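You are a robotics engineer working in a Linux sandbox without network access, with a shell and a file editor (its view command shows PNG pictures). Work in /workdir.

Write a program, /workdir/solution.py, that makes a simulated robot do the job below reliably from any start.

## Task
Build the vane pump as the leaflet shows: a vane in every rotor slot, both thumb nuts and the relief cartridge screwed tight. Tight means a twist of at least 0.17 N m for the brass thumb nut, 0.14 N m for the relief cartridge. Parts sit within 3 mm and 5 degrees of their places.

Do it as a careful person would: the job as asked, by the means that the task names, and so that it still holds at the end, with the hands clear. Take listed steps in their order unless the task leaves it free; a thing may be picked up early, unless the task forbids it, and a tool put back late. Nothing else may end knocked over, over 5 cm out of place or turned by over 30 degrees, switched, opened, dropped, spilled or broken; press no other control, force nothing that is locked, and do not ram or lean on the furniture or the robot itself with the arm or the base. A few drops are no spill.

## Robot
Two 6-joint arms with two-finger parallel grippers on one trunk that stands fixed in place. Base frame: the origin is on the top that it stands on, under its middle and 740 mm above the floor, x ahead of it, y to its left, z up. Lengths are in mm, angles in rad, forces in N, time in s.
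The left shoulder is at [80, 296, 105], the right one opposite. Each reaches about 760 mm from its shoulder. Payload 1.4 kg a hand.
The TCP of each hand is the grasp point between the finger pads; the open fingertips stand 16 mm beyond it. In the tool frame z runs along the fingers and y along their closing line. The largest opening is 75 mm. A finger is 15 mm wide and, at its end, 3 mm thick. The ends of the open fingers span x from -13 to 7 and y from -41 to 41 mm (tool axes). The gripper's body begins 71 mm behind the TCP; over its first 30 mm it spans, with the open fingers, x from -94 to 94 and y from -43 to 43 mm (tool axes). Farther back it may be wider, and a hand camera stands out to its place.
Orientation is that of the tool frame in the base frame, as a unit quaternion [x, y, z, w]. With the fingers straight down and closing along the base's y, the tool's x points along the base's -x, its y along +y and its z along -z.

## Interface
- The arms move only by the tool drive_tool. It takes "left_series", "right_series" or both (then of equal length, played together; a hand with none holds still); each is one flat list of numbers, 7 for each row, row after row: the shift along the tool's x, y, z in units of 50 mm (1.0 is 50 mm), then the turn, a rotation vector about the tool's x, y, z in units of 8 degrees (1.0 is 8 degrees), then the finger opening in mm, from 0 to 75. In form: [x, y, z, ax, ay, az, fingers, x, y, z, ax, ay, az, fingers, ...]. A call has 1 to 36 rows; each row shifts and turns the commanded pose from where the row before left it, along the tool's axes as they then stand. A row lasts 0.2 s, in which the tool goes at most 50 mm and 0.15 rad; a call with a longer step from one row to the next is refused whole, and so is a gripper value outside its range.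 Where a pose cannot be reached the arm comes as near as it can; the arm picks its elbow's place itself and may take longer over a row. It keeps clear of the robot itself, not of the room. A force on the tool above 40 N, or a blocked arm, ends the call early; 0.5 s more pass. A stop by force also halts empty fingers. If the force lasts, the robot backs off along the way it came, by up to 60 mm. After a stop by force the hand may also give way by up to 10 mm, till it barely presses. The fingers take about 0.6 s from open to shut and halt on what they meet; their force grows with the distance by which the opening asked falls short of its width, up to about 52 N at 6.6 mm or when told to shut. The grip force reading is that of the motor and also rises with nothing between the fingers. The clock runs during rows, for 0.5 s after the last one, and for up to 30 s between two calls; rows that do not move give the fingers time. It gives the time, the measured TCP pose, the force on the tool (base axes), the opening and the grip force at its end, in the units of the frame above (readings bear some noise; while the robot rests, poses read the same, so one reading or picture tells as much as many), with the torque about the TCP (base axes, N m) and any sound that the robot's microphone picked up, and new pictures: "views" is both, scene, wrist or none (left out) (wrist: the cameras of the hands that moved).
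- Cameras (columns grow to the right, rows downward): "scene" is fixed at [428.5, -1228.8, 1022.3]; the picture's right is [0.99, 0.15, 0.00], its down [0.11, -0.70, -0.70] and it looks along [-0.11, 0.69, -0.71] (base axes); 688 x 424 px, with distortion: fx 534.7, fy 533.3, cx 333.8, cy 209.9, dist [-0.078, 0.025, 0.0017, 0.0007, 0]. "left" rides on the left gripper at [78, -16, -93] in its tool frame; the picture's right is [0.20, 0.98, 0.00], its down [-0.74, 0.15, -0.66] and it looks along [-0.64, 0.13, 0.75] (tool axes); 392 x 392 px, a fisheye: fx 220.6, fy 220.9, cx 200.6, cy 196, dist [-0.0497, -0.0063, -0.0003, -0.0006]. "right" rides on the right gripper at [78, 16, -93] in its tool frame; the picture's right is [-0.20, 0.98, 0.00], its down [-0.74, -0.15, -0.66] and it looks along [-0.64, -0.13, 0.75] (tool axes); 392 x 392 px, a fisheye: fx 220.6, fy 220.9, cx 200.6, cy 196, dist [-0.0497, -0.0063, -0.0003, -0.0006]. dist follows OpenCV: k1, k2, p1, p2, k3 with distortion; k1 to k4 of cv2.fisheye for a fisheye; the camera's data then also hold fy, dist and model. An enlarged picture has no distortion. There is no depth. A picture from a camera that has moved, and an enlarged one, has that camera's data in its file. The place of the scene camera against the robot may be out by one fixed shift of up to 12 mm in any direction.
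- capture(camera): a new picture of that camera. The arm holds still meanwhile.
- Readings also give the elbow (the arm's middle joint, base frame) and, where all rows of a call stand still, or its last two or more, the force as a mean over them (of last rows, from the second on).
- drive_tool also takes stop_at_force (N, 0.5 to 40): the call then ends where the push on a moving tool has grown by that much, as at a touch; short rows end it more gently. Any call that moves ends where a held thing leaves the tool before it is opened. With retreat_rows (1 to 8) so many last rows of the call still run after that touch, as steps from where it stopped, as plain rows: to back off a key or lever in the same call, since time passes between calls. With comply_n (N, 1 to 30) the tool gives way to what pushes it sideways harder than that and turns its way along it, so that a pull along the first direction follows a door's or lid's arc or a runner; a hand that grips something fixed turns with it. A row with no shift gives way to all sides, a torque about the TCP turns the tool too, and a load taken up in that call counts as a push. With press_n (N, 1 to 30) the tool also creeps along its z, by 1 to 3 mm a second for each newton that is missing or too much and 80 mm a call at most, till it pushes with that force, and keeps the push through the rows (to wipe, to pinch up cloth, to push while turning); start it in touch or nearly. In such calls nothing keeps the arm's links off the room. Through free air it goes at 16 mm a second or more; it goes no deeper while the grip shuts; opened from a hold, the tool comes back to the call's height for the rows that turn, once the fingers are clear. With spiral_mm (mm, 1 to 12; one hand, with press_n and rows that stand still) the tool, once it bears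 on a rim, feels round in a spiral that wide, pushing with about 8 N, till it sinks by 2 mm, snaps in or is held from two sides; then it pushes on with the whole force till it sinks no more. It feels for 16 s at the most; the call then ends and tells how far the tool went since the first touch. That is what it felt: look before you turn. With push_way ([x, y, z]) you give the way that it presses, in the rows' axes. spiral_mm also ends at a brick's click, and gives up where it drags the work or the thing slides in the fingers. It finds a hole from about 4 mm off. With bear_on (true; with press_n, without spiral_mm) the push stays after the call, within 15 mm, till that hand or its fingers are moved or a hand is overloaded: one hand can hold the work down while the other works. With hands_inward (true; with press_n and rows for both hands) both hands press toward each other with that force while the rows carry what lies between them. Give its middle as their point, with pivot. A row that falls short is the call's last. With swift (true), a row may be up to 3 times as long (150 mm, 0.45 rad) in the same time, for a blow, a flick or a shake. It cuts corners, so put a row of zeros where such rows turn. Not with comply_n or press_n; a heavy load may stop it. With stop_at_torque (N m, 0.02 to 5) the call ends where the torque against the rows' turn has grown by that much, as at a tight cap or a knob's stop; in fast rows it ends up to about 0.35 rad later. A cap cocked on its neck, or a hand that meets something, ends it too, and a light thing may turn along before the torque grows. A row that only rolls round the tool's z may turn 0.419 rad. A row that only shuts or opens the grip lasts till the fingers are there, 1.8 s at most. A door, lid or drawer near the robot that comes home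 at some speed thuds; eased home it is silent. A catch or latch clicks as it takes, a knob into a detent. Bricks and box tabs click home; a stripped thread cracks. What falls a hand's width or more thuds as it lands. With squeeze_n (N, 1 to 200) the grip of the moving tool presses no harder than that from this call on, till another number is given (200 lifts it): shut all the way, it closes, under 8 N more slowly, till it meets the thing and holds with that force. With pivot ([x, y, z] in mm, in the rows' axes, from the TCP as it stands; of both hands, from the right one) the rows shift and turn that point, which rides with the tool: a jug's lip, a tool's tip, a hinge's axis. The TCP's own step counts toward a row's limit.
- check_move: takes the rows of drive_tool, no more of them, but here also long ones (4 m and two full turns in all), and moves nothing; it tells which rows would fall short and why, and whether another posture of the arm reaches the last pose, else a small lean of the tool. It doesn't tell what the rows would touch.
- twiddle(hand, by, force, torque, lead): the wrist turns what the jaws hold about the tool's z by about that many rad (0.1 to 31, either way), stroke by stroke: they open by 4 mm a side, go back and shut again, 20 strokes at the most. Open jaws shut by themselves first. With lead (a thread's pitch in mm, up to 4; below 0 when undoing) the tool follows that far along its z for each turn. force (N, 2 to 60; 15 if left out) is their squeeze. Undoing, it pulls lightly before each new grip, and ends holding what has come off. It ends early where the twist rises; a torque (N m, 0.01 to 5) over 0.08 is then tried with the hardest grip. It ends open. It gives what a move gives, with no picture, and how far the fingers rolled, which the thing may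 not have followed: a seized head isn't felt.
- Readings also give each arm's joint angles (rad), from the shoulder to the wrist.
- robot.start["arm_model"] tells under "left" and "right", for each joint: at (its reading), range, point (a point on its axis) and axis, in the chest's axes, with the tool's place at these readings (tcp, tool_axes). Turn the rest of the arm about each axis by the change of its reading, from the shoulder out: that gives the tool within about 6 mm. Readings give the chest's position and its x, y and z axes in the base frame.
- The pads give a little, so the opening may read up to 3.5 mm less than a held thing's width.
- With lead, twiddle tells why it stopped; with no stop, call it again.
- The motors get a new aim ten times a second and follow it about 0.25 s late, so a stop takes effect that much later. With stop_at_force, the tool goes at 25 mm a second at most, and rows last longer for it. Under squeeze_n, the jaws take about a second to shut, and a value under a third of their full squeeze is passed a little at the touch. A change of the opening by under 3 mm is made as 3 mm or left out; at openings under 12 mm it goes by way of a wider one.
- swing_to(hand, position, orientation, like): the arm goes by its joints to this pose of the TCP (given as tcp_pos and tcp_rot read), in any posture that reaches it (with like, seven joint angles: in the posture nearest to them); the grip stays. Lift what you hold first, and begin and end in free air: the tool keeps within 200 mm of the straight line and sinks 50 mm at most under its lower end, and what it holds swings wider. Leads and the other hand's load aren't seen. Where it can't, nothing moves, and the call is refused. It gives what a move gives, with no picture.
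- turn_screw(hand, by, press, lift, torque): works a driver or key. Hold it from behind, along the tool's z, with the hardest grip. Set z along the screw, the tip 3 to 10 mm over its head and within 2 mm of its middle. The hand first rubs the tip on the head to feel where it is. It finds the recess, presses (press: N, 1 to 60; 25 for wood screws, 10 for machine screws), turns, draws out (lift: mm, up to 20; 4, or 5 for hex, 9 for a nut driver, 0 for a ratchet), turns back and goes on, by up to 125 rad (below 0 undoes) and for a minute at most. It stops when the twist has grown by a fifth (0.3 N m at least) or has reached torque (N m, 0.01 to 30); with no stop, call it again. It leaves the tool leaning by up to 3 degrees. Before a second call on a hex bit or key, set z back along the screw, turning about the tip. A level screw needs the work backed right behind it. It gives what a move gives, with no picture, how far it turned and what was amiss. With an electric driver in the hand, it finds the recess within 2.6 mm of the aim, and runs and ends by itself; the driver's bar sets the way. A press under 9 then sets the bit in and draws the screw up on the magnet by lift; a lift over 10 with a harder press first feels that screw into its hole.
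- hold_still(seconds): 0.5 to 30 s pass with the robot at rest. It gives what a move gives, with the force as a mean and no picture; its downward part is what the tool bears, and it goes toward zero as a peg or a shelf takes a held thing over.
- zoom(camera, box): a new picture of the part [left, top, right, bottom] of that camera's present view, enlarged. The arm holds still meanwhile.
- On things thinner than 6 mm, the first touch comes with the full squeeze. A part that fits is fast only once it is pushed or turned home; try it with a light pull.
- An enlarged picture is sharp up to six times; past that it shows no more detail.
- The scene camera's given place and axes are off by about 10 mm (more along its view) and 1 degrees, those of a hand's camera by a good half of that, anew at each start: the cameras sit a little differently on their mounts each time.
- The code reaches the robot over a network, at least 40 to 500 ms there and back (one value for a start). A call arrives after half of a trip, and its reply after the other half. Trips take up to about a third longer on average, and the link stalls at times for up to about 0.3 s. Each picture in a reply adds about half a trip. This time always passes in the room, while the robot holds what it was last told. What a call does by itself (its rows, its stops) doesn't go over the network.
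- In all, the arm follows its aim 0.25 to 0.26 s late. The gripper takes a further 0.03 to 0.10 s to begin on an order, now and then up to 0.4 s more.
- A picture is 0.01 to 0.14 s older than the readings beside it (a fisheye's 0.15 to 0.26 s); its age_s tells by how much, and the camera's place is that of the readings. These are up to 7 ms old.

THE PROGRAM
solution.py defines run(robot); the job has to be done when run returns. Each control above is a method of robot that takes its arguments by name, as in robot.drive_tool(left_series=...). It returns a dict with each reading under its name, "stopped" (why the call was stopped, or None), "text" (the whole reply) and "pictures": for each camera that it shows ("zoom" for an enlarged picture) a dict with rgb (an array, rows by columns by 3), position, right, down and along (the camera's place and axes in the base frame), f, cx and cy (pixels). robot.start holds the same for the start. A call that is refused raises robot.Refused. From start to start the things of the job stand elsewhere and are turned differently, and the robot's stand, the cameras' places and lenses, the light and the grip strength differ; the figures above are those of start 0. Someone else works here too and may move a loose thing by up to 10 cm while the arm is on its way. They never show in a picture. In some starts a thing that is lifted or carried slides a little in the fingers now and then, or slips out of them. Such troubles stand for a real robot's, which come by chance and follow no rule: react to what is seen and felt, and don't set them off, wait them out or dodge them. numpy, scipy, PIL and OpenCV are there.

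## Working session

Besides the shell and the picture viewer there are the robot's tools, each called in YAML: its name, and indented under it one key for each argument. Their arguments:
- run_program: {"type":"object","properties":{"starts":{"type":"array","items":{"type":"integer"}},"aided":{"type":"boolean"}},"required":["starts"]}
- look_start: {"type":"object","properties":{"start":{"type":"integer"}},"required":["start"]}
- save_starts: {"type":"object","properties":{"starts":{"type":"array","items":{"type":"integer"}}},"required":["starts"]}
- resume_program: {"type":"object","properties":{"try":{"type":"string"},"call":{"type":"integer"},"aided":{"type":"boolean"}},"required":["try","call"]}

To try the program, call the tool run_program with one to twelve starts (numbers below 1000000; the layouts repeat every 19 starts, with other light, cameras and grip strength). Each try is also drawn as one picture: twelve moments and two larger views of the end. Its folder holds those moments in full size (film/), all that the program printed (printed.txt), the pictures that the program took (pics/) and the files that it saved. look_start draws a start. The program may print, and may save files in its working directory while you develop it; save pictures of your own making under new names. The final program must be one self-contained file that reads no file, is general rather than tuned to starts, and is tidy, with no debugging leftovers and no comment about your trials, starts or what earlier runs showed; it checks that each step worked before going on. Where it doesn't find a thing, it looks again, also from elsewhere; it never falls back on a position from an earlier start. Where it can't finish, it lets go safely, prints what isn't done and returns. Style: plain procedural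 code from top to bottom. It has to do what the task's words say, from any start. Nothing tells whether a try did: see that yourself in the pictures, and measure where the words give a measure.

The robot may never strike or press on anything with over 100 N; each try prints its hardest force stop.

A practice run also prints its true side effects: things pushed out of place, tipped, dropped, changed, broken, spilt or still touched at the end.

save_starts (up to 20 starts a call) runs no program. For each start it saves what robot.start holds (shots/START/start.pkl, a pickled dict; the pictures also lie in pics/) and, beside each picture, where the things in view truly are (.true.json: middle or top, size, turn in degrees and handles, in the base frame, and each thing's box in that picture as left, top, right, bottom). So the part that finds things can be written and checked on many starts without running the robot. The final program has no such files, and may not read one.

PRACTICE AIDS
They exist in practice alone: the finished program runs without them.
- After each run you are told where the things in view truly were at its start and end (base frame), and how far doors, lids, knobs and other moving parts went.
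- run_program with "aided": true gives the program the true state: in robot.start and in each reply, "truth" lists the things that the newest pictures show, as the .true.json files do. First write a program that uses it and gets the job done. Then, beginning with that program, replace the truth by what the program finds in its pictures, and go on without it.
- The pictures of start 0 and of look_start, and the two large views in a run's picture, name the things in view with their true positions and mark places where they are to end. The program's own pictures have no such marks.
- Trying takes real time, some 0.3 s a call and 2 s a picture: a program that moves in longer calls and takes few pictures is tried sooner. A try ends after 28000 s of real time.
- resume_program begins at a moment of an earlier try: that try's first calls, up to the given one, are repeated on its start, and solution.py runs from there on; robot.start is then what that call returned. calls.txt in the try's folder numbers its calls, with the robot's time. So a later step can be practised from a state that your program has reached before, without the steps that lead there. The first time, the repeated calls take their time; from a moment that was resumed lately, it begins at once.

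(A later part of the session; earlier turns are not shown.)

```bash
cd /workdir; wc -l src/*.py; cat src/i_job.py
```

```text
   221 src/a_geo.py
   191 src/b_shapes.py
   181 src/c_vision.py
   185 src/d_arm.py
   302 src/e_plan.py
   349 src/f_look.py
   190 src/g_find.py
   282 src/h_hand.py
   342 src/i_job.py
   155 src/j_screw.py
    92 src/k_run.py
  2490 total


# ---------------------------------------------------------------- fetching parts

PRESS = 40.  # the soft arm presses with a few newtons when it is sent so far below what it touches


def loose(kind):
    return [thing for thing in things_of(kind) if not thing.fitted]


def make_way(arm):
    """Parks the other arm, and lets this one learn its errors if it hasn't yet."""
    park(other_arm(arm))
    if arm.doubt > 10:
        calibrate_arm(arm)


def look_for(kind):
    """The loose things of this kind.

    While none is known, it looks where one was lost, then all round, and then closely round that place and the trunk.
    """
    lost = [world.last_seen[kind.name]] if kind.name in world.last_seen else []
    nooks = [np.r_[spot, 0] for x, y, _ in lost for spot in circle(110, 6, x, y)]
    nooks += [np.array([x, y, 0.]) for x, y in ((20, 130), (140, 0), (20, -130))]
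    looks = [*product(arms_by_nearness(lost[0]) if lost else (), lost), (world.main, None), (world.helper, None)]
    for arm, spot in looks + [(arms_by_nearness(spot)[0], spot) for spot in nooks]:
        if loose(kind):
            break
        make_way(arm)
        if spot is None:
            survey(arm, [kind])
        elif go_to_view(arm, spot, 330):
            spot_things(arm)
    if not loose(kind):
        raise Trouble('the %s is nowhere to be seen' % kind.name)
    return loose(kind)


def approach(arm, thing):
    """Makes sure where the thing and its neighbours are before the hand comes near. Tells whether it could."""
    if thing.seen_by is arm and thing.doubt < 4:
        return True
    make_way(arm)
    if not go_to_view(arm, thing.T[:3, 3], 230):
        return False
    if not sight_thing(arm, thing, 25 + thing.doubt, 0.2):
        if norm((hand_pose(arm) @ arm.mount - thing.T)[:3, 3]) > 370:
            return False
        lose(thing)
        raise Trouble('the %s is not where it was' % thing.kind.name)
    for other in world.things[2:]:
        if other.doubt > 4 and other.holder is None and norm((other.T - thing.T)[:2, 3]) < 90 + other.kind.radius:
            sight_thing(arm, other, 15 + other.doubt, 0.2)
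    return True


def onward_grasps(thing, holder, seats):
    """The grasps by which the main arm can bring the thing onto one of the holder's seats."""
    seats, grasps = [holder.T @ S for S in seats], grasps_of(thing.kind, thing.kind.tilts)
    return [put for grasp in grasps
            for put in islice(puts(world.main, thing, seats, thing.kind.entry + 12, [grasp]), 1)]


def plan_relay(mover, thing, onward, makeshift):
    """How the mover is to take the thing and set it down, so that the main arm can use one of the grasps onward."""
    grasps = list(islice(takes(mover, thing, thing.T, grasps_of(thing.kind, TILTS, makeshift)), 8))
    plans = []
    for seats in free_seats(world.main, thing) if grasps else ():
        for put in islice(puts(mover, thing, seats, 30, grasps, 8), 24):
            for take in islice(takes(world.main, thing, put.seat, onward), 1):
                plans.append(Record(price=put.price + take.price + 0.6 * (mover is world.helper), mover=mover, put=put))
        if len(plans) > 20:
            break
    return min(plans, key=lambda plan: plan.price, default=None)


def fingertips_on(arm, thing, lean, roll):
    """The tool's pose for the shut fingertips to touch the middle of the thing's top."""
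    top = thing.T[:3, 3] + corners_of(thing.kind.shape)[:, 2].max() * UP
    return shift(*top) @ rot_z(bearing_of(arm, top)) @ rot_y(-lean) @ rot_z(roll) @ DOWN @ shift(0, 0, -16)


def free_pulls(arm, thing, room):
    """Yields the shifts that slide the thing toward the arm and past all else, the straightest first."""
    body = np.pad(moved(thing.T, bulk_points(thing.kind)), ((0, 0), (0, 1)))
    for turn in np.array([0, 20, -20, 40, -40, 60, -60, 75, -75]) * DEG:
        way = -90 * rot_z(bearing_of(arm, thing.T[:3, 3]) + turn)[:, 0]
        free = [solid_gaps(body + share * way, room)[1:].min() for share in np.linspace(0, 1, 9)]
        if min(free) > min(free[0] - 1, 12):
            yield shift(*way[:3])


def drag(arm, thing):
    """Draws a thing that is too far to grip toward the arm, by pressing on its top. Tells whether it could try."""
    room = room_for(arm, 0, [thing], 0)
    leans, rolls = np.arange(0.5, 1.25, 0.05), (0, 1.2, -1.2, 1.57, -1.57)
    for pull, lean, roll in product(free_pulls(arm, thing, room), leans, rolls):
        T = fingertips_on(arm, thing, lean, roll)
        postures = [joints_for(arm, U @ T) for U in (shift(0, 0, 45), np.eye(4), pull)]
        if all(slack(arm, q) > 0.15 and gaps(arm, q, room).min() > 4 for q in postures):
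            break
    else:
        return False
    note('drag', pull[:2, 3], lean, roll, postures[1])
    make_way(arm)
    anchor(arm)
    travel(arm, postures[0], 0)
    sight_below(arm, thing)
    T = fingertips_on(arm, thing, lean, roll)
    line(arm, shift(0, 0, 8) @ T, 8)
    line(arm, shift(0, 0, -PRESS) @ T, 4, start=shift(0, 0, 8) @ T)
    note('pressed', twist(inv(T) @ hand_pose(arm)), world.reply[arm.name + '_contact_force'])
    line(arm, pull @ shift(0, 0, -PRESS) @ T, 5, start=shift(0, 0, -PRESS) @ T)
    note('dragged', twist(inv(pull @ T) @ hand_pose(arm)), world.reply[arm.name + '_contact_force'])
    line(arm, pull @ shift(0, 0, 45) @ T, 8, start=pull @ shift(0, 0, -PRESS) @ T)
    thing.T, thing.doubt = blend(thing.T, pull @ thing.T, 0.6), 25.
    return True


def relay(thing, onward):
    """Has one of the arms move the thing to where the main arm can take it by one of the grasps onward."""
    for makeshift in (False, True):
        for arm in world.arms:
            park(arm)
        plans = [plan_relay(mover, thing, onward, makeshift) for mover in world.arms]
        for mover in [plan.mover for plan in sorted(filter(None, plans), key=lambda plan: plan.price)]:
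            approach(mover, thing.holder or thing)
            plan = plan_relay(mover, thing, onward, makeshift)
            if plan:
                note('relay', thing.kind.name, mover.name, 'tilt', 180 - tilt_of(plan.put.G) / DEG, plan.put.width, joints_for(mover, thing.T @ plan.put.G), plan.put.seat[:3, 3])
                pick(mover, thing, plan.put)
                set_down(mover, plan.put.seat)
                return make_way(world.main)
    nearest = arms_by_nearness(thing.T[:3, 3])[0]
    if norm(thing.T[:3, 3] - nearest.base) > 560 and thing.holder is None and drag(nearest, thing):
        return
    if thing.seen_by is world.helper or not approach(world.helper, thing.holder or thing):
        raise Trouble('no arm can fetch the ' + thing.kind.name)


def fetch(thing, holder, seats):
    """Gets the thing into the main hand, by a grasp that serves for one of the holder's seats."""
    arm = world.main
    make_way(arm)
    onward = onward_grasps(thing, holder, seats)
    if not onward:
        raise Trouble('the hand cannot get at the place for the ' + thing.kind.name)
    for _ in range(4):
        if thing.seen_by is not world.helper or any(takes(arm, thing, thing.T, onward)):
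            approach(arm, thing.holder or thing)
        for take in takes(arm, thing, thing.T, onward):
            note('plan', thing.kind.name, 'tilt', 180 - tilt_of(take.G) / DEG, joints_for(arm, thing.T @ take.G), joints_for(arm, take.seat @ take.G))
            make_way(arm)
            return pick(arm, thing, take)
        relay(thing, onward)
    raise Trouble('the %s does not come within reach' % thing.kind.name)


def turn_over(thing):
    """Takes a thing that has fallen over, and sets it down so far tipped that it settles a quarter turn further."""
    tipped = lying(thing.kind, -75 * DEG, 0)
    seats = [levelled(seat, tipped.rest) for ways in islice(free_seats(world.main, thing), 6) for seat in ways]
    fetch(thing, Record(T=np.eye(4)), [seat @ tipped.turned for seat in seats])
    thing.kind, thing.in_hand = tipped, thing.in_hand @ inv(tipped.turned)
    put_back(world.main)


def see_how_it_lies(thing):
    for arm in arms_by_nearness(thing.T[:3, 3]):
        make_way(arm)
        if go_to_view(arm, thing.T[:3, 3], 230):
            kind, found = identify(arm, thing.kind.name, thing.T[:3, 3], thing)
            if found.score < 0.22:
                lose(thing)
                raise Trouble('the %s is not where it was' % kind.name)
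            thing.kind, thing.T, thing.rest, thing.doubt = kind, levelled(found.T, kind.rest), kind.rest, 5.
            return


def nearest_loose(kind):
    """The loose thing of this kind to be fitted next. If it has fallen over, it is set right first."""
    thing = min(look_for(kind), key=lambda thing: norm(thing.T[:3, 3] - world.main.base))
    for _ in range(5):
        if kind.name in world.last_seen and thing.rest is not None:
            see_how_it_lies(thing)
        if thing.kind not in UPSET:
            return thing
        turn_over(thing)
    raise Trouble('the %s does not stay the right way up' % kind.name)


# ---------------------------------------------------------------- fitting parts

def fitted(kind):
    return [thing for thing in things_of(kind) if thing.fitted]


def fitted_at(kind, S):
    return next((thing for thing in fitted(kind) if norm((thing.seat - S)[:2, 3]) < 5), None)


def vane_pose(view, seat):
    """Where a vane is in its slot, or None. The higher it stands out, the longer it looks."""
    T = seen_in_slot(view, seat)
    if T is None:
        return None
    x, _, z = moved(inv(T), view.T[:3, 3]) - 24 * UP
    along = np.arange(-18, 18, 0.2)
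    red = colours_at(view, T, [(a, 0, 23.7) for a in along]) @ BRICK_RED
    beyond = along[red < 0.6 * np.median(red[abs(along) < 3])]
    low, high = beyond[beyond < 0].max(initial=-18), beyond[beyond > 0].min(initial=18)
    return seat @ shift((low + high) / 2, 0, max(high - low - 11, 0) * z / max(abs(x), 0.3 * z))


def height_on_seat(thing):
    """Measures how high over its seat the thing sits. It is lost if it isn't there."""
    arm, kind = world.main, thing.kind
    seat = sight_seat(arm, thing.holder, thing.seat)
    view = look(arm, np.r_[points_of(thing, 4), points_of(thing, 4) + kind.entry * UP])
    if kind is VANE:
        T = vane_pose(view, seat)
        found = Record(T=seat if T is None else T, score=T is not None)
    else:
        starts = [shift(0, 0, h) @ seat @ spin for h in np.arange(0, kind.entry + 2, 2.5) for spin in kind.spins]
        found = best_fit([(view, kind.shape, screens_for(arm, thing))], starts, (1.5, 0.7, 2, 0.02, 0.02, 0.03))
    note('seated ' + kind.name, arm, view, found, seat)
    if found.score < 0.28:
        lose(thing)
        raise Trouble('the %s is not on its seat' % kind.name)
    thing.T, thing.rest = found.T, None
    return (inv(seat) @ found.T)[2, 3]


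def leave_on_seat():
    """Lets the held thing go and checks that it sits on its seat. If it sits too high, it counts as loose."""
    thing = world.main.held
    let_go(world.main, 22 + thing.kind.entry / 2)
    thing.kind, thing.seat = thing.kind.upright or thing.kind, thing.seat @ thing.kind.turned
    height = height_on_seat(thing)
    if height > thing.kind.proud:
        thing.holder = None
        raise Trouble('the %s has stuck %.0f mm over its seat' % (thing.kind.name, height))
    thing.fitted = True


def fit_part(thing, holder, seats):
    """Fetches the thing and puts it on one of the holder's seats."""
    arm, kind = world.main, thing.kind
    seats = [S @ inv(kind.turned) for S in seats]
    fetch(thing, holder, seats)
    for aside in ASIDES:
        put = next(puts(arm, thing, [holder.T @ S for S in seats], kind.entry + 12, [present_grasp(arm)], -1), None)
        if put is None:
            raise Trouble('the %s cannot be fitted as it sits in the fingers' % kind.name)
        S = min(seats, key=lambda S: norm(holder.T @ S - put.seat))
        carry_over(arm, put.seat, kind.entry + 12)
        if insert(arm, holder, S, kind.entry, kind.drop, aside):
            return leave_on_seat()
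        if kind is ROTOR:  # its square bore fits the shaft only at every second slot
            seats = [S @ rot_z(a) for a in (-PI / 4, PI / 4)]
    raise Trouble('the %s does not go into its place' % kind.name)


def stack(kind, height):
    """Puts a part on the pump at that height, over the studs or the shaft."""
    if not fitted(kind):
        fit_part(look_for(kind)[0], world.pump, [shift(0, 0, height) @ rot_z(a) for a in np.arange(0, 6, kind.period)])


def loose_vanes():
    """The vanes that are still to be fitted."""
    if not loose(VANE):
        holder = look_for(HOLDER)[0]
        holder.doubt = max(holder.doubt, 5)
        for arm in (world.main, world.helper):
            if not loose(VANE) and approach(arm, holder):
                count_vanes(arm, holder)
    if not loose(VANE):
        raise Trouble('no more vanes are to be seen')
    return loose(VANE)


def out_of_slot(vane):
    """How much too far from the shaft a fitted vane stands."""
    return norm((vane.T - vane.holder.T)[:2, 3]) - VANE_X


def slide_in(vane, pull):
    """Presses the shut fingertips on a vane's top, and has the wrist pull them toward the shaft."""
    arm, rotor = world.main, vane.holder
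    S, outward = inv(rotor.T) @ vane.T, unit((vane.T - rotor.T)[:3, 3] * [1, 1, 0])
    set_grip(arm, 0)
    hand = hand_pose(arm)
    lean = np.clip(-hand[2, 0] / 0.08, -1, 1)
    lowest = np.array([5.4 * lean, 0, 16])
    for gap in (10, 3, 3):
        top = sight_seat(arm, rotor, S)[:3, 3] + 24 * UP + 3 * abs(lean) * outward
        q = joints_for(arm, shift(*top - moved(hand, lowest)) @ hand)
        q -= dip_step(arm, q, gap)
        if distance(q, true_joints(arm)) > 6:
            line(arm, tool_pose(arm, q), 5)
        settle(arm, q, lowest, VANE.tolerance)
    note('over vane', lean, moved(inv(rotor.T @ S), moved(hand_pose(arm), lowest)))
    dip(arm, 15)
    note('pressed vane', moved(inv(rotor.T @ S), moved(hand_pose(arm), lowest)), world.reply[arm.name + '_contact_force'])
    frames = link_poses(arm, q)
    J = np.array([np.cross(frames[k][:3, AXES[k]], top - frames[k][:3, 3])[:2] for k in (3, 4)]).T
    step = np.r_[0, 0, 0, np.linalg.solve(J, -pull * outward[:2]), 0]
    send(arm, list(np.linspace(arm.aim, arm.aim + step, 8)))
    note('pulled vane', moved(inv(rotor.T @ S), moved(hand_pose(arm), lowest)), world.reply[arm.name + '_contact_force'])
    line(arm, hand, 8)
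    height_on_seat(vane)
    note('slid', norm(S[:2, 3]), norm((vane.T - rotor.T)[:2, 3]))


def fit_vane(number):
    """Puts a vane into one of the rotor's empty slots, so that the others stay easy to fill."""
    rotor = fitted(ROTOR)[0]
    if VANE.name in world.last_seen:  # a lost vane may have got into a slot after all
        make_way(world.main)
        count_vanes(world.main, rotor)
    if len(fitted(VANE)) >= number:
        return
    vanes = loose_vanes()
    vanes = [vane for vane in vanes if vane.rest is None] or vanes
    away = inv(rotor.T) @ rot_z(bearing_of(world.main, rotor.T[:3, 3]))[:, 0]  # a dip drifts toward the arm
    slots = [S @ shift(0.2 + 0.35 * S[:, 0] @ away) for S in IN_SLOT if not fitted_at(VANE, S)]
    slots = [[S, S @ rot_z(PI)] for S in slots]
    slots = [seats for seats in slots if vanes[0].rest is not None or norm((seats[0] - vanes[0].seat)[:2, 3]) < 5]
    make_way(world.main)
    onward = [onward_grasps(vanes[0], rotor, seats) for seats in slots]
    best = [[next(takes(world.main, vane, vane.T, grasps), None) for grasps in onward] for vane in vanes]
    prices = np.array([[take.price if take else 99 for take in row] for row in best])
    i, j = min(zip(*linear_sum_assignment(prices)), key=lambda pair: prices[pair])
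    fit_part(vanes[i], rotor, slots[j])
    for pull in (12, 16, 20, 20):
        if out_of_slot(vanes[i]) > 2.2:
            slide_in(vanes[i], pull)
    if out_of_slot(vanes[i]) > 3:
        print('Not done: vane %d stands %.1f mm too far out in its slot.' % (number, out_of_slot(vanes[i])))
```

```bash
cd /workdir; cat src/k_run.py; cat dev/probe_slide.py
```

```text
# ---------------------------------------------------------------- the job

def look_round():
    """Finds the pump, chooses the arm that builds it, and finds the parts."""
    if not world.things:
        find_pump_and_leaflet()
    world.main, world.helper = arms_by_nearness(world.pump.T[:3, 3])
    make_way(world.main)
    sight_leaflet(world.main)
    kinds = [kind for kind, *_ in SOUGHT]
    for arm in (world.main, world.helper):
        if any(map(missing, kinds)):
            make_way(arm)
            survey(arm, kinds)


def free_hand(arm):
    """After trouble: empties the hand without dropping anything, and draws it clear."""
    anchor(arm)
    thing = arm.held
    if thing is None:
        if arm.grip == 0:
            set_grip(arm, arm.width + 14)
        if hand_pose(arm)[2, 3] < 140:
            lift(arm, 35)
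        return
    if thing.holder is not None and holds(arm):
        seat = thing.holder.T @ thing.seat
        lower_to(arm, seat, thing.kind.entry + 12)
        if height_over(arm, seat) > thing.kind.entry + 4:
            thing.holder = None
    if thing.holder is not None and thing.holder.kind is not HOLDER:
        leave_on_seat()
    elif holds(arm):
        put_back(arm)
    else:
        lose(release(arm))
        lift(arm, 35)


def attempt(step, *arguments):
    """Does a step, and does it again after trouble. Tells whether it worked."""
    for again in range(7):
        try:
            for arm in world.arms if again else ():
                free_hand(arm)
            step(*arguments)
            return True
        except (Trouble, world.robot.Refused, ValueError) as trouble:
            note('TROUBLE', trouble)
            print('Trouble: %s.' % trouble)
    return False


def withdraw():
    for arm in world.arms:
        free_hand(arm)
    for arm in world.arms:
        park(arm)


def lay_down():
    """The last resort: lowers what a hand still holds till it is borne, and lets it go there."""
    for arm in world.arms:
        if arm.held is not None:
            anchor(arm)
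            dip_till_borne(arm, shift(0, 0, arm.held.kind.rest))
            let_go(arm, 35)


STEPS = [('getting the arms ready', ready_arms),
         ('finding the parts', look_round),
         ('port plate', stack, PLATE, BODY_TOP),
         ('rotor', stack, ROTOR, PLATE_TOP),
         ('cam ring', stack, RING, PLATE_TOP),
         *[('vane %d' % number, fit_vane, number) for number in range(1, 9)],
         ('cover', stack, COVER, RING_TOP),
         ('first thumb nut', fit_nut, -STUD_X),
         ('second thumb nut', fit_nut, STUD_X),
         ('relief cartridge', fit_cartridge)]


def run(robot):
    prepare(robot)
    to_do = list(STEPS)
    while to_do and attempt(*to_do[0][1:]):
        to_do.pop(0)
    if not attempt(withdraw):
        attempt(lay_down)
    print('Not done: %s.' % ', '.join(name for name, *_ in to_do) if to_do else 'The pump is built.')
exec(open('/workdir/dev/run.py').read())
LIMIT.update(troubles=4,clock=1600)
_fp=fit_part
def fit_part(thing,holder,seats):
    if thing.kind is VANE:
        a=yaw_of(inv(world.pump.T)@holder.T@seats[0])
        r=1/np.hypot(cos(a)/25.5,sin(a)/22.1)-5.5-0.6-15
        d=shift(*(r*unit(seats[0][:2,3])));seats=[d@S for S in seats]
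    return _fp(thing,holder,seats)
_o=out_of_slot
def out_of_slot(v): return _o(v)+0.7
def body(robot):
    prepare(robot)
    for name,*st in STEPS[:13]:
        if not attempt(*st): break
    attempt(withdraw)
run=guarded(body)
```

```bash
cd /workdir; cat src/d_arm.py src/h_hand.py
```

```text
# ---------------------------------------------------------------- the arms
# Joints, from the shoulder out: swing, shoulder, elbow, wrist pitch, wrist yaw, roll.

LOWEST = np.array([-2.5, -1.5, 0.32, -1.5, -1.5, -2.02])
HIGHEST = np.array([2.5, 2.0, 3.0, 1.505, 1.5, 2.02])
AXES = (2, 1, 1, 1, 0, 2)
UPPER_ARM, FOREARM, WRIST, HAND = 264., (245., 60.), 74., np.array([44., 0., 166.3])
FRICTION = np.array([5.5, 15.5, 12.5, 8.5, 9.5, 10.5]) / 1000  # how far a joint trails its command
BACKLASH = np.array([2.7, 1., 0.1, 1.1, 2., 2.2]) / 1000
STIFFNESS = np.array([80., 80., 80., 10., 10., 10.]) * 1000  # N mm / rad
HOME = np.array([0, 0.42, 1.28, 1.43, 0, 0])  # the posture in which the tool's place reads true
DOWN = rot_y(PI)

world = Record()


def other_arm(arm):
    return world.arms[arm is world.arms[0]]


def arms_by_nearness(point):
    return sorted(world.arms, key=lambda arm: norm(arm.base - point))


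def link_poses(arm, q):
    """The frames of the six joints, and last that of the tool."""
    frames = [shift(*arm.base) @ rot_z(q[0])]
    frames.append(frames[-1] @ shift(20) @ rot_y(q[1]))
    frames.append(frames[-1] @ shift(0, 0, UPPER_ARM) @ rot_y(q[2] - PI / 2))
    frames.append(frames[-1] @ shift(FOREARM[0], 0, FOREARM[1]) @ rot_y(q[3] - PI / 2))
    frames.append(frames[-1] @ shift(0, 0, -WRIST) @ rot_x(q[4]))
    frames.append(frames[-1] @ rot_z(q[5]))
    return frames + [frames[-1] @ DOWN @ shift(*HAND)]


def tool_pose(arm, q):
    return link_poses(arm, q)[-1]


def joints_for(arm, T):
    """The joint angles that put the tool at T; not numbers where the arm is too short."""
    w = T[:3, 3] - T[:3, :3] @ HAND - arm.base
    swing = np.arctan2(w[1], w[0])
    M = rot_z(-swing) @ T @ DOWN
    pitch = np.arctan2(M[0, 2], M[2, 2])
    out, up = np.hypot(w[0], w[1]) - 20 + WRIST * sin(pitch), w[2] + WRIST * cos(pitch)
    fore = np.hypot(*FOREARM)
    bend = (out ** 2 + up ** 2 - UPPER_ARM ** 2 - fore ** 2) / (2 * UPPER_ARM * fore)
    if abs(bend) > 1:
        return np.full(6, np.nan)
    bend = np.arccos(bend)
    shoulder = np.arctan2(out, up) - np.arctan2(fore * sin(bend), UPPER_ARM + fore * cos(bend))
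    elbow = bend + np.arctan2(FOREARM[1], FOREARM[0])
    return np.array([swing, shoulder, elbow, pitch + PI - shoulder - elbow,
                     -np.arcsin(np.clip(M[1, 2], -1, 1)), np.arctan2(M[1, 0], M[1, 1])])


def joint_torques(frames, point, force, first=0):
    """What a force at a point of the arm, beyond joint number first, does to the joints up to it."""
    levers = np.array([point - F[:3, 3] for F in frames[:6]])
    axes = np.array([F[:3, k] for F, k in zip(frames, AXES)])
    return (np.cross(levers, force) * axes).sum(1) * (np.arange(6) <= first)


def joint_errors(arm, q, belief=None):
    """How far the true joint angles lie from those read: six offsets, and sag under the arm's weight."""
    errors = (world.belief if belief is None else belief)[arm.slots]
    frames = link_poses(arm, q)
    weights = [(1, (frames[1] + frames[2])[:3, 3] / 2, 12), (2, (frames[2] + frames[3])[:3, 3] / 2, 10),
               (4, frames[4][:3, 3], 9), (5, moved(frames[6], (-30, 0, -100)), 9)]
    load = sum(joint_torques(frames, point, -weight * UP, joint) for joint, point, weight in weights) / 1000
    return errors[:6] + load * [0, errors[6], errors[7], errors[8], errors[8], 0]


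def true_joints(arm, belief=None):
    return arm.read - arm.play + joint_errors(arm, arm.read, belief)


def base_for(arm, belief=None):
    """Where the arm has to be thought to stand, for its joint errors to cancel at HOME."""
    return arm.foot + (tool_pose(arm, HOME) - tool_pose(arm, HOME + joint_errors(arm, HOME, belief)))[:3, 3]


def hand_pose(arm, belief=None):
    T = tool_pose(arm, true_joints(arm, belief))
    return T if belief is None else shift(*base_for(arm, belief) - arm.base) @ T


def slack(arm, q):
    """How far the true angles q are from the nearest stop of a joint; below zero beyond it.

    An arm that is thought to stand off its foot meets the stops of its elbow and wrist early when it is stretched.
    """
    if np.isnan(q[0]):
        return -1.
    errors = world.belief[arm.slots]
    read = q - errors[:6] - np.array([0, 8, 0, 0, 0, 0]) * errors[6] - np.array([0, 0, 5.6, 0, 0, 0]) * errors[7]
    ahead, bend = (arm.base - arm.foot) @ [cos(q[0]), sin(q[0]), 0], max(q[2] - 0.24, 0.01)
    return min((read - LOWEST).min(), (HIGHEST - read).min(), (q - LOWEST).min() + 0.015, (HIGHEST - q).min() + 0.015,
               bend - np.sqrt(abs(ahead) / 120), HIGHEST[3] + 0.015 - q[3] - ahead / (740 * sin(bend / 2)))


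def camera_pose(picture):
    axes = np.c_[picture['right'], picture['down'], picture['along']]
    return pose(picture['position'], Rotation.from_matrix(axes).as_rotvec())


def read_joints(arm, reply):
    """The joint angles of a reply, refined by the place of the tool that comes with them."""
    j = reply[arm.name + '_joint angles']
    rough = np.array([-arm.side * j[0], j[1], j[3], j[4], arm.side * (j[5] - PI / 2), arm.side * j[6]])
    T = tool_pose(arm, rough)
    T[:3, 3] += 0.7 * (arm.base - arm.foot + reply[arm.name + '_tcp_pos'] - T[:3, 3])
    fine = joints_for(arm, T)
    return fine if abs(fine - rough).max() < 0.05 else rough


def take_reading(reply):
    world.reply = reply
    for arm in world.arms:
        q = read_joints(arm, reply)
        arm.play = np.clip(arm.play + q - arm.read, -BACKLASH, BACKLASH)
        arm.read, arm.width = q, reply[arm.name + '_width']
    return reply


def new_arm(name, side, start):
    foot = np.round(start['chest position']) + [60, 300 * side, 0]
    arm = Record(name=name, side=side, foot=foot, base=foot, grip=75., held=None, doubt=25., lessons=[], failures=[],
                 anchored=True, play=np.zeros(6), bias=np.zeros(6), heading=np.zeros(6), friction=FRICTION.copy(),
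                 lens=start['pictures'][name], slots=slice(3, 12) if side > 0 else slice(12, 21))
    arm.read = arm.aim = read_joints(arm, start)
    arm.mount = inv(tool_pose(arm, arm.read)) @ camera_pose(arm.lens)
    return arm


def row_between(T, U, opening):
    d = twist(inv(T) @ U)
    return [round(float(x), 7) for x in (*d[:3] / 50, *d[3:] / (8 * DEG), opening)]


def fell_short(reply):
    return 'out of reach' in reply['text']


def send(arm, aims, grip=None, **options):
    """Commands these joint angles one after another, in as many rows as it takes."""
    arm.grip = arm.grip if grip is None else float(np.clip(grip, 0, 75))
    rows, T = [], tool_pose(arm, arm.aim)
    for aim in aims:
        aim = np.clip(aim, LOWEST - 0.025, HIGHEST + 0.025)
        d = twist(inv(T) @ tool_pose(arm, aim))
        n = int(max(norm(d[:3]) / 42, norm(d[3:]) / 0.13)) + 1
        for k in range(1, n + 1):
            U = tool_pose(arm, arm.aim + (aim - arm.aim) * k / n)
            rows.append(row_between(T, U, arm.grip))
            T = U
        arm.aim = aim
    for k in range(0, len(rows), 36):
        series = {arm.name + '_series': sum(rows[k:k + 36], [])}
        reply = take_reading(world.robot.drive_tool(**series, **options))
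        if reply['stopped']:
            anchor(arm)
            raise Trouble('the %s arm was stopped: %s' % (arm.name, reply['stopped']))
        if fell_short(reply):
            note('SHORT', arm.name, arm.read, (arm.aim - arm.read) * 1000, [key + ': ' + str(reply[key]) for key in reply if 'out of reach' in key])
            anchor(arm)
            break
    return reply


def anchor(arm):
    """Sets the command to where the arm is, for the robot changes it where a move is stopped or falls short."""
    arm.aim = arm.read.clip(LOWEST, HIGHEST)
    T = shift(*arm.foot - arm.base) @ tool_pose(arm, arm.aim)
    try:
        world.robot.swing_to(hand=arm.name, position=T[:3, 3].tolist(), like=world.reply[arm.name + '_joint angles'],
                             orientation=Rotation.from_matrix(T[:3, :3]).as_quat().tolist())
        arm.anchored = True
    except world.robot.Refused:
        note('ANCHOR', arm.read)
        arm.anchored = False
    take_reading(world.robot.hold_still(seconds=0.5))


# ---------------------------------------------------------------- taking hold and letting go
# A grasp holds G, the tool's pose in the frame of the thing, the thing's width there, and a price.

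ASIDES = [(0, 0), (0, 0), *circle(0.7, 4)]  # how far beside its seat a thing is offered at each try


def opening_for(width, spare):
    return min(75., max(13., width + 2 * spare))


def grasps_of(kind, tilts=TILTS, makeshift=False):
    """Grasps, each with a price for being tilted or off the thing's middle line."""
    grips = kind.makeshift if makeshift else [(rot_z(turn), kind.width) for turn in kind.turns]
    return [Record(G=shift(0, 0, kind.tip + 5.7 * abs(sin(tilt))) @ grip @ DOWN @ rot_y(tilt) @ shift(0, 0, -16),
                   price=0.3 * (tilt != 0) + norm(grip[:2, 3]) / 20
                   + abs(wrap(yaw_of(grip), PI)) * (kind.turns is FLANKS),
                   width=width, seat=None)
            for (grip, width), tilt in product(grips, tilts)]


def strain(arm, poses, least):
    """A price for the postures that these tool poses call for; None if a joint has less than least to spare."""
    price = 0
    for T in poses:
        q = joints_for(arm, T) if T[2, 2] < -0.5 else [np.nan]
        spare = slack(arm, q)
        if spare < least:
            return None
        awkward = 0.1 * abs(q[5]) + 6 * max(0, 0.06 - spare) + max(0, 0.7 - q[2]) + 2 * (PI - tilt_of(T))
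        price = max(price, awkward + failures_near(arm, q))
    return price


def cheapest(arm, options, spare, but, least, hover=False):
    """Yields those options in which the arm clears the table, and all else by least, the cheapest first.

    The fingers are open by spare on each side. With least below zero, a joint may be at its stop.
    """
    priced = [(strain(arm, option.poses, 0.012 if least > 0 else -0.008), option) for option in options]
    rooms = {width: room_for(arm, opening_for(width, spare), but, 0) for width in {option.width for option in options}}
    priced = [(price + option.price, option) for price, option in priced if price is not None]
    for price, option in sorted(priced, key=lambda pair: pair[0]):
        postures = [joints_for(arm, T) for T in option.poses] + [backed(arm, option.poses[0])] * hover
        free = np.min([gaps(arm, q, rooms[option.width]) for q in postures], axis=0)
        if free[0] < min(least, 0.3) or free[1:].min() < least:
            continue
        from_robot = gaps(arm, postures[0], rooms[option.width], 5)[[1, 2, 3, -1]].min()
        if from_robot > 55 or permitted(arm, option.poses[0], opening_for(option.width, spare)):
            yield Record(price=price, G=option.G, width=option.width, seat=option.seat)


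def takes(arm, thing, T, grasps):
    """Yields the grasps by which the arm can take the thing when it is at T."""
    T = T if thing.rest is None else levelled(T, thing.rest)
    options = [Record(**vars(g), poses=[T @ g.G, T @ g.G @ shift(0, 0, -22), shift(0, 0, 14) @ T @ g.G])
               for g in grasps]
    return cheapest(arm, options, 7, [thing, thing.holder], 3, hover=True)


def puts(arm, thing, seats, rise, grasps, least=0.5):
    """Yields the grasps and seats for which the arm can lower the thing from rise onto the seat."""
    heights = [shift(0, 0, h) for h in np.linspace(thing.kind.drop, rise, 3)]
    options = [Record(G=g.G, price=g.price, width=g.width, seat=seat, poses=[H @ seat @ g.G for H in heights])
               for g, seat in product(grasps, seats)]
    return cheapest(arm, options, 4, [thing] + things_of(HOLDER) * (thing.kind is VANE), least)


def present_grasp(arm):
    return Record(G=inv(arm.held.in_hand), width=arm.held.gripped + 1, price=0)


def park(arm):
    """Draws the arm in and turns it away from the other."""
    for swing in (0.5, 0.9, 0.1, 1.3):
        q = tucked(arm.side * swing)
        if distance(q, true_joints(arm)) < 25:
            return
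        if gaps(arm, q, room_for(arm)).min() > MARGIN and route(arm, q) is not None:
            return travel(arm, q)


def pick(arm, thing, grasp):
    """Takes the thing by the grasp and lifts it."""
    name, G = thing.kind.name, grasp.G
    anchor(arm)
    arm.failures.append(joints_for(arm, thing.T @ G))
    travel(arm, backed(arm, thing.T @ G), opening_for(grasp.width, 7))
    before = thing.T
    sight_below(arm, thing)
    if norm((thing.T - before)[:2, 3]) > 9 and not any(takes(arm, thing, thing.T, [grasp])):
        raise Trouble('the %s lies otherwise than it seemed' % name)
    T = thing.T @ G
    line(arm, T @ shift(0, 0, -22), 12)
    line(arm, shift(0, 0, 2) @ T, 7, start=T @ shift(0, 0, -22))
    sight_or_lose(arm, thing, 4, 0.04)
    T = thing.T @ G
    if settle(arm, joints_for(arm, T), (0, 0, 14), (1.3, 0.9, 0.025, 0.025)) > 3:
        raise Trouble('the fingers did not get round the ' + name)
    set_grip(arm, 0, squeeze_n=200)
    in_hand = inv(hand_pose(arm)) @ thing.T
    note('picked', name, twist(in_hand @ G), 'width', arm.width, world.reply[arm.name + '_gripper_force'])
    least = min(thing.kind.width, grasp.width)  # a thing that is gripped askew may turn in line
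    width = np.clip(arm.width + 1, least, grasp.width)
    if abs(arm.width + 1 - width) > min(2 + width / 12, 0.5 * width):
        thing.doubt = 15.
        raise Trouble('the fingers did not close on the ' + name)
    arm.held, thing.gripped, thing.in_hand, thing.holder = thing, arm.width, shift(0, -in_hand[1, 3]) @ in_hand, None
    if thing.rest is None:
        line(arm, shift(0, 0, thing.kind.entry + 10) @ T, 5)
    else:
        line(arm, shift(0, 0, 14) @ T, 5)
        line(arm, tool_pose(arm, backed(arm, T, 12)), 15)
    sight_held(arm, known=False, least=0.2)
    arm.failures.pop()


def release(arm):
    """Notes that the held thing is no longer in the hand, and returns it."""
    thing, arm.held = arm.held, None
    thing.T, thing.in_hand = hand_pose(arm) @ thing.in_hand, None
    return thing


def lift(arm, rise):
    line(arm, tool_pose(arm, raised(arm, true_joints(arm), rise)), 8)


def let_go(arm, rise):
    """Opens the fingers a little and draws them up and away."""
    width = release(arm).gripped + 1
    send(arm, [arm.read + arm.bias])
    set_grip(arm, opening_for(width, 4))
    lift(arm, rise)


def height_over(arm, seat):
    return (hand_pose(arm) @ arm.held.in_hand)[2, 3] - seat[2, 3]


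def leading_point(arm):
    """The foot of the held thing, or else the fingertips, in the tool's frame."""
    return (0, 0, 16) if arm.held is None else (arm.held.in_hand @ arm.held.kind.turned)[:3, 3]


def dip_step(arm, q, depth):
    """The step from the joint angles q that lowers the leading point by depth.

    The shoulder does it alone, which leaves the point in line; close to the base the wrist has to help.
    """
    frames = link_poses(arm, q)
    point = moved(frames[6], leading_point(arm))
    J = np.array([np.cross(F[:3, 1], point - F[:3, 3]) for F in (frames[1], frames[3])]).T
    steep = norm(J[:2, 0]) < -0.55 * J[2, 0]
    shoulder, wrist = (-depth / J[2, 0], 0) if steep else np.linalg.lstsq(J, -depth * UP, rcond=None)[0]
    return np.array([0, shoulder, 0, wrist, 0, 0])


def dip(arm, depth):
    return nudge(arm, dip_step(arm, true_joints(arm), depth), rows=4)


def dip_till_borne(arm, seat):
    stalls = 0
    while stalls < 2 and (before := height_over(arm, seat)) > -7:
        dip(arm, 6 + 3 * stalls)
        stalls = stalls + 1 if before - height_over(arm, seat) < 2.5 else 0
        note('dip', before, height_over(arm, seat), world.reply[arm.name + '_contact_force'])


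def lower_to(arm, seat, height, step=5.):
    """Moves the held thing straight up or down to that height over its seat."""
    tool = seat @ inv(arm.held.in_hand)
    line(arm, shift(0, 0, height) @ tool, step, start=shift(0, 0, height_over(arm, seat)) @ tool)


def carry_over(arm, seat, height):
    arm.held.holder = None
    travel(arm, joints_for(arm, shift(0, 0, height) @ seat @ inv(arm.held.in_hand)))


def line_up(arm, seat, height, gap):
    """Brings the held thing to where a dip by gap leaves it so high over its seat.

    A leaning hand aims a little short, as its soft wrist lets the thing slide forward from a rim, but not back.
    """
    T = shift(0, 0, height) @ seat @ inv(arm.held.in_hand)
    q = joints_for(arm, shift(*-0.7 * T[:2, 2]) @ T)
    if slack(arm, q) < -0.015:
        raise Trouble('the seat of the %s is out of reach' % arm.held.kind.name)
    q -= dip_step(arm, q, gap)
    if distance(q, true_joints(arm)) > 9:
        line(arm, tool_pose(arm, q), 5)
    return settle(arm, q, leading_point(arm), arm.held.kind.tolerance)


def sight_seat(arm, holder, S):
    """Measures anew where the place S of the holder's frame is, from higher up if need be."""
    for _ in range(3):
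        if sight_pump(arm) if holder is world.pump else sight_thing(arm, holder, 5):
            return holder.T @ S
        lift(arm, 20)
    raise Trouble('the %s does not show' % holder.kind.name)


def offer(arm, holder, S, entry, aside=(0, 0)):
    """Lines the held thing up so far beside the holder's seat S and dips it past the height entry. Returns the seat."""
    arm.held.holder, arm.held.seat = holder, S
    for _ in range(4):
        sight_held(arm)
        seat, before = sight_seat(arm, holder, S), arm.read
        miss = line_up(arm, shift(*aside) @ seat, entry - 0.7, 4.2)
        note('lined', 'miss %.1f' % miss, twist(inv(seat) @ hand_pose(arm) @ arm.held.in_hand), 'moved %.1f' % distance(before, arm.read))
        if distance(before, arm.read) < 1.5:
            break
    if miss > 4:
        raise Trouble('the %s does not come in line with its seat' % arm.held.kind.name)
    dip(arm, height_over(arm, seat) - entry + 6)
    note('dipped', twist(inv(seat) @ hand_pose(arm) @ arm.held.in_hand), 'entry', entry, world.reply[arm.name + '_contact_force'])
    return seat


def insert(arm, holder, S, entry, depth, aside):
    """Brings the held thing into its seat, from the height entry down to depth.

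    Tells whether it has gone in. If not, it is lifted again.
    """
    seat, last = offer(arm, holder, S, entry, aside), entry - 0.5
    while depth + 2.3 < (height := height_over(arm, seat)) < last - 1:
        if entry - depth < 11:
            dip(arm, height - depth + 1.5)
        else:
            lower_to(arm, seat, max(height - 15, depth - 1.5))
        note('lowered', twist(inv(seat) @ hand_pose(arm) @ arm.held.in_hand), world.reply[arm.name + '_contact_force'])
        last = height
    if height > depth + 2.3:
        lower_to(arm, seat, entry + 9)
    return height <= depth + 2.3


def set_down(arm, seat):
    """Puts the held thing on the table, or a vane into a pocket of the holder."""
    thing = arm.held
    carry_over(arm, seat, 30)
    if thing.kind is VANE:
        holder = things_of(HOLDER)[0]
        S = inv(holder.T) @ seat
        if not any(insert(arm, holder, S, 8, 0, aside) for aside in ASIDES[1:]):
            raise Trouble('the vane does not go into a pocket')
    else:
        sight_held(arm, least=0)
        lower_to(arm, seat, 8, 8)
        dip_till_borne(arm, seat)
    note('set down', twist(inv(seat) @ hand_pose(arm) @ thing.in_hand))
    let_go(arm, 30)
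    thing.rest, thing.doubt, thing.seen_by = seat[2, 3], 3., arm


def free_seats(arm, thing):
    """Yields, for each free place that is well within this arm's reach, the ways the thing may stand there."""
    if thing.kind is VANE:
        for holder, S in product(things_of(HOLDER), IN_POCKET):
            if all(norm((holder.T @ S - vane.T)[:3, 3]) > 15 or vane is arm.held for vane in things_of(VANE)):
                yield [holder.T @ S, holder.T @ S @ rot_z(PI)]
        return
    planes = room_for(arm, but=[thing]).planes
    yaws = np.arange(0, 2 * PI, PI / 4 if thing.kind.period < PI else PI / 8)
    for r, a in product((300, 260, 340, 220, 380, 420), np.arange(80, -50, -10) * DEG):
        spot = np.r_[arm.base[:2] + r * np.array([cos(a), -arm.side * sin(a)]), thing.kind.rest]
        if (spot @ planes[:3] + planes[3]).reshape(-1, len(BEARINGS)).max(1)[1:].min() > thing.kind.radius + 25:
            yield [shift(*spot) @ rot_z(yaw) for yaw in yaws]


def put_back(arm):
    """Sets the held thing down at a free place nearby."""
    thing, here = arm.held, hand_pose(arm)[:2, 3]
    for seats in sorted(free_seats(arm, thing), key=lambda seats: norm(seats[0][:2, 3] - here)):
        for put in puts(arm, thing, seats, 30, [present_grasp(arm)], -1):
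            if route(arm, joints_for(arm, shift(0, 0, 30) @ put.seat @ put.G)) is not None:
                return set_down(arm, put.seat)
    raise Trouble('there is no place to put the %s down' % thing.kind.name)
```

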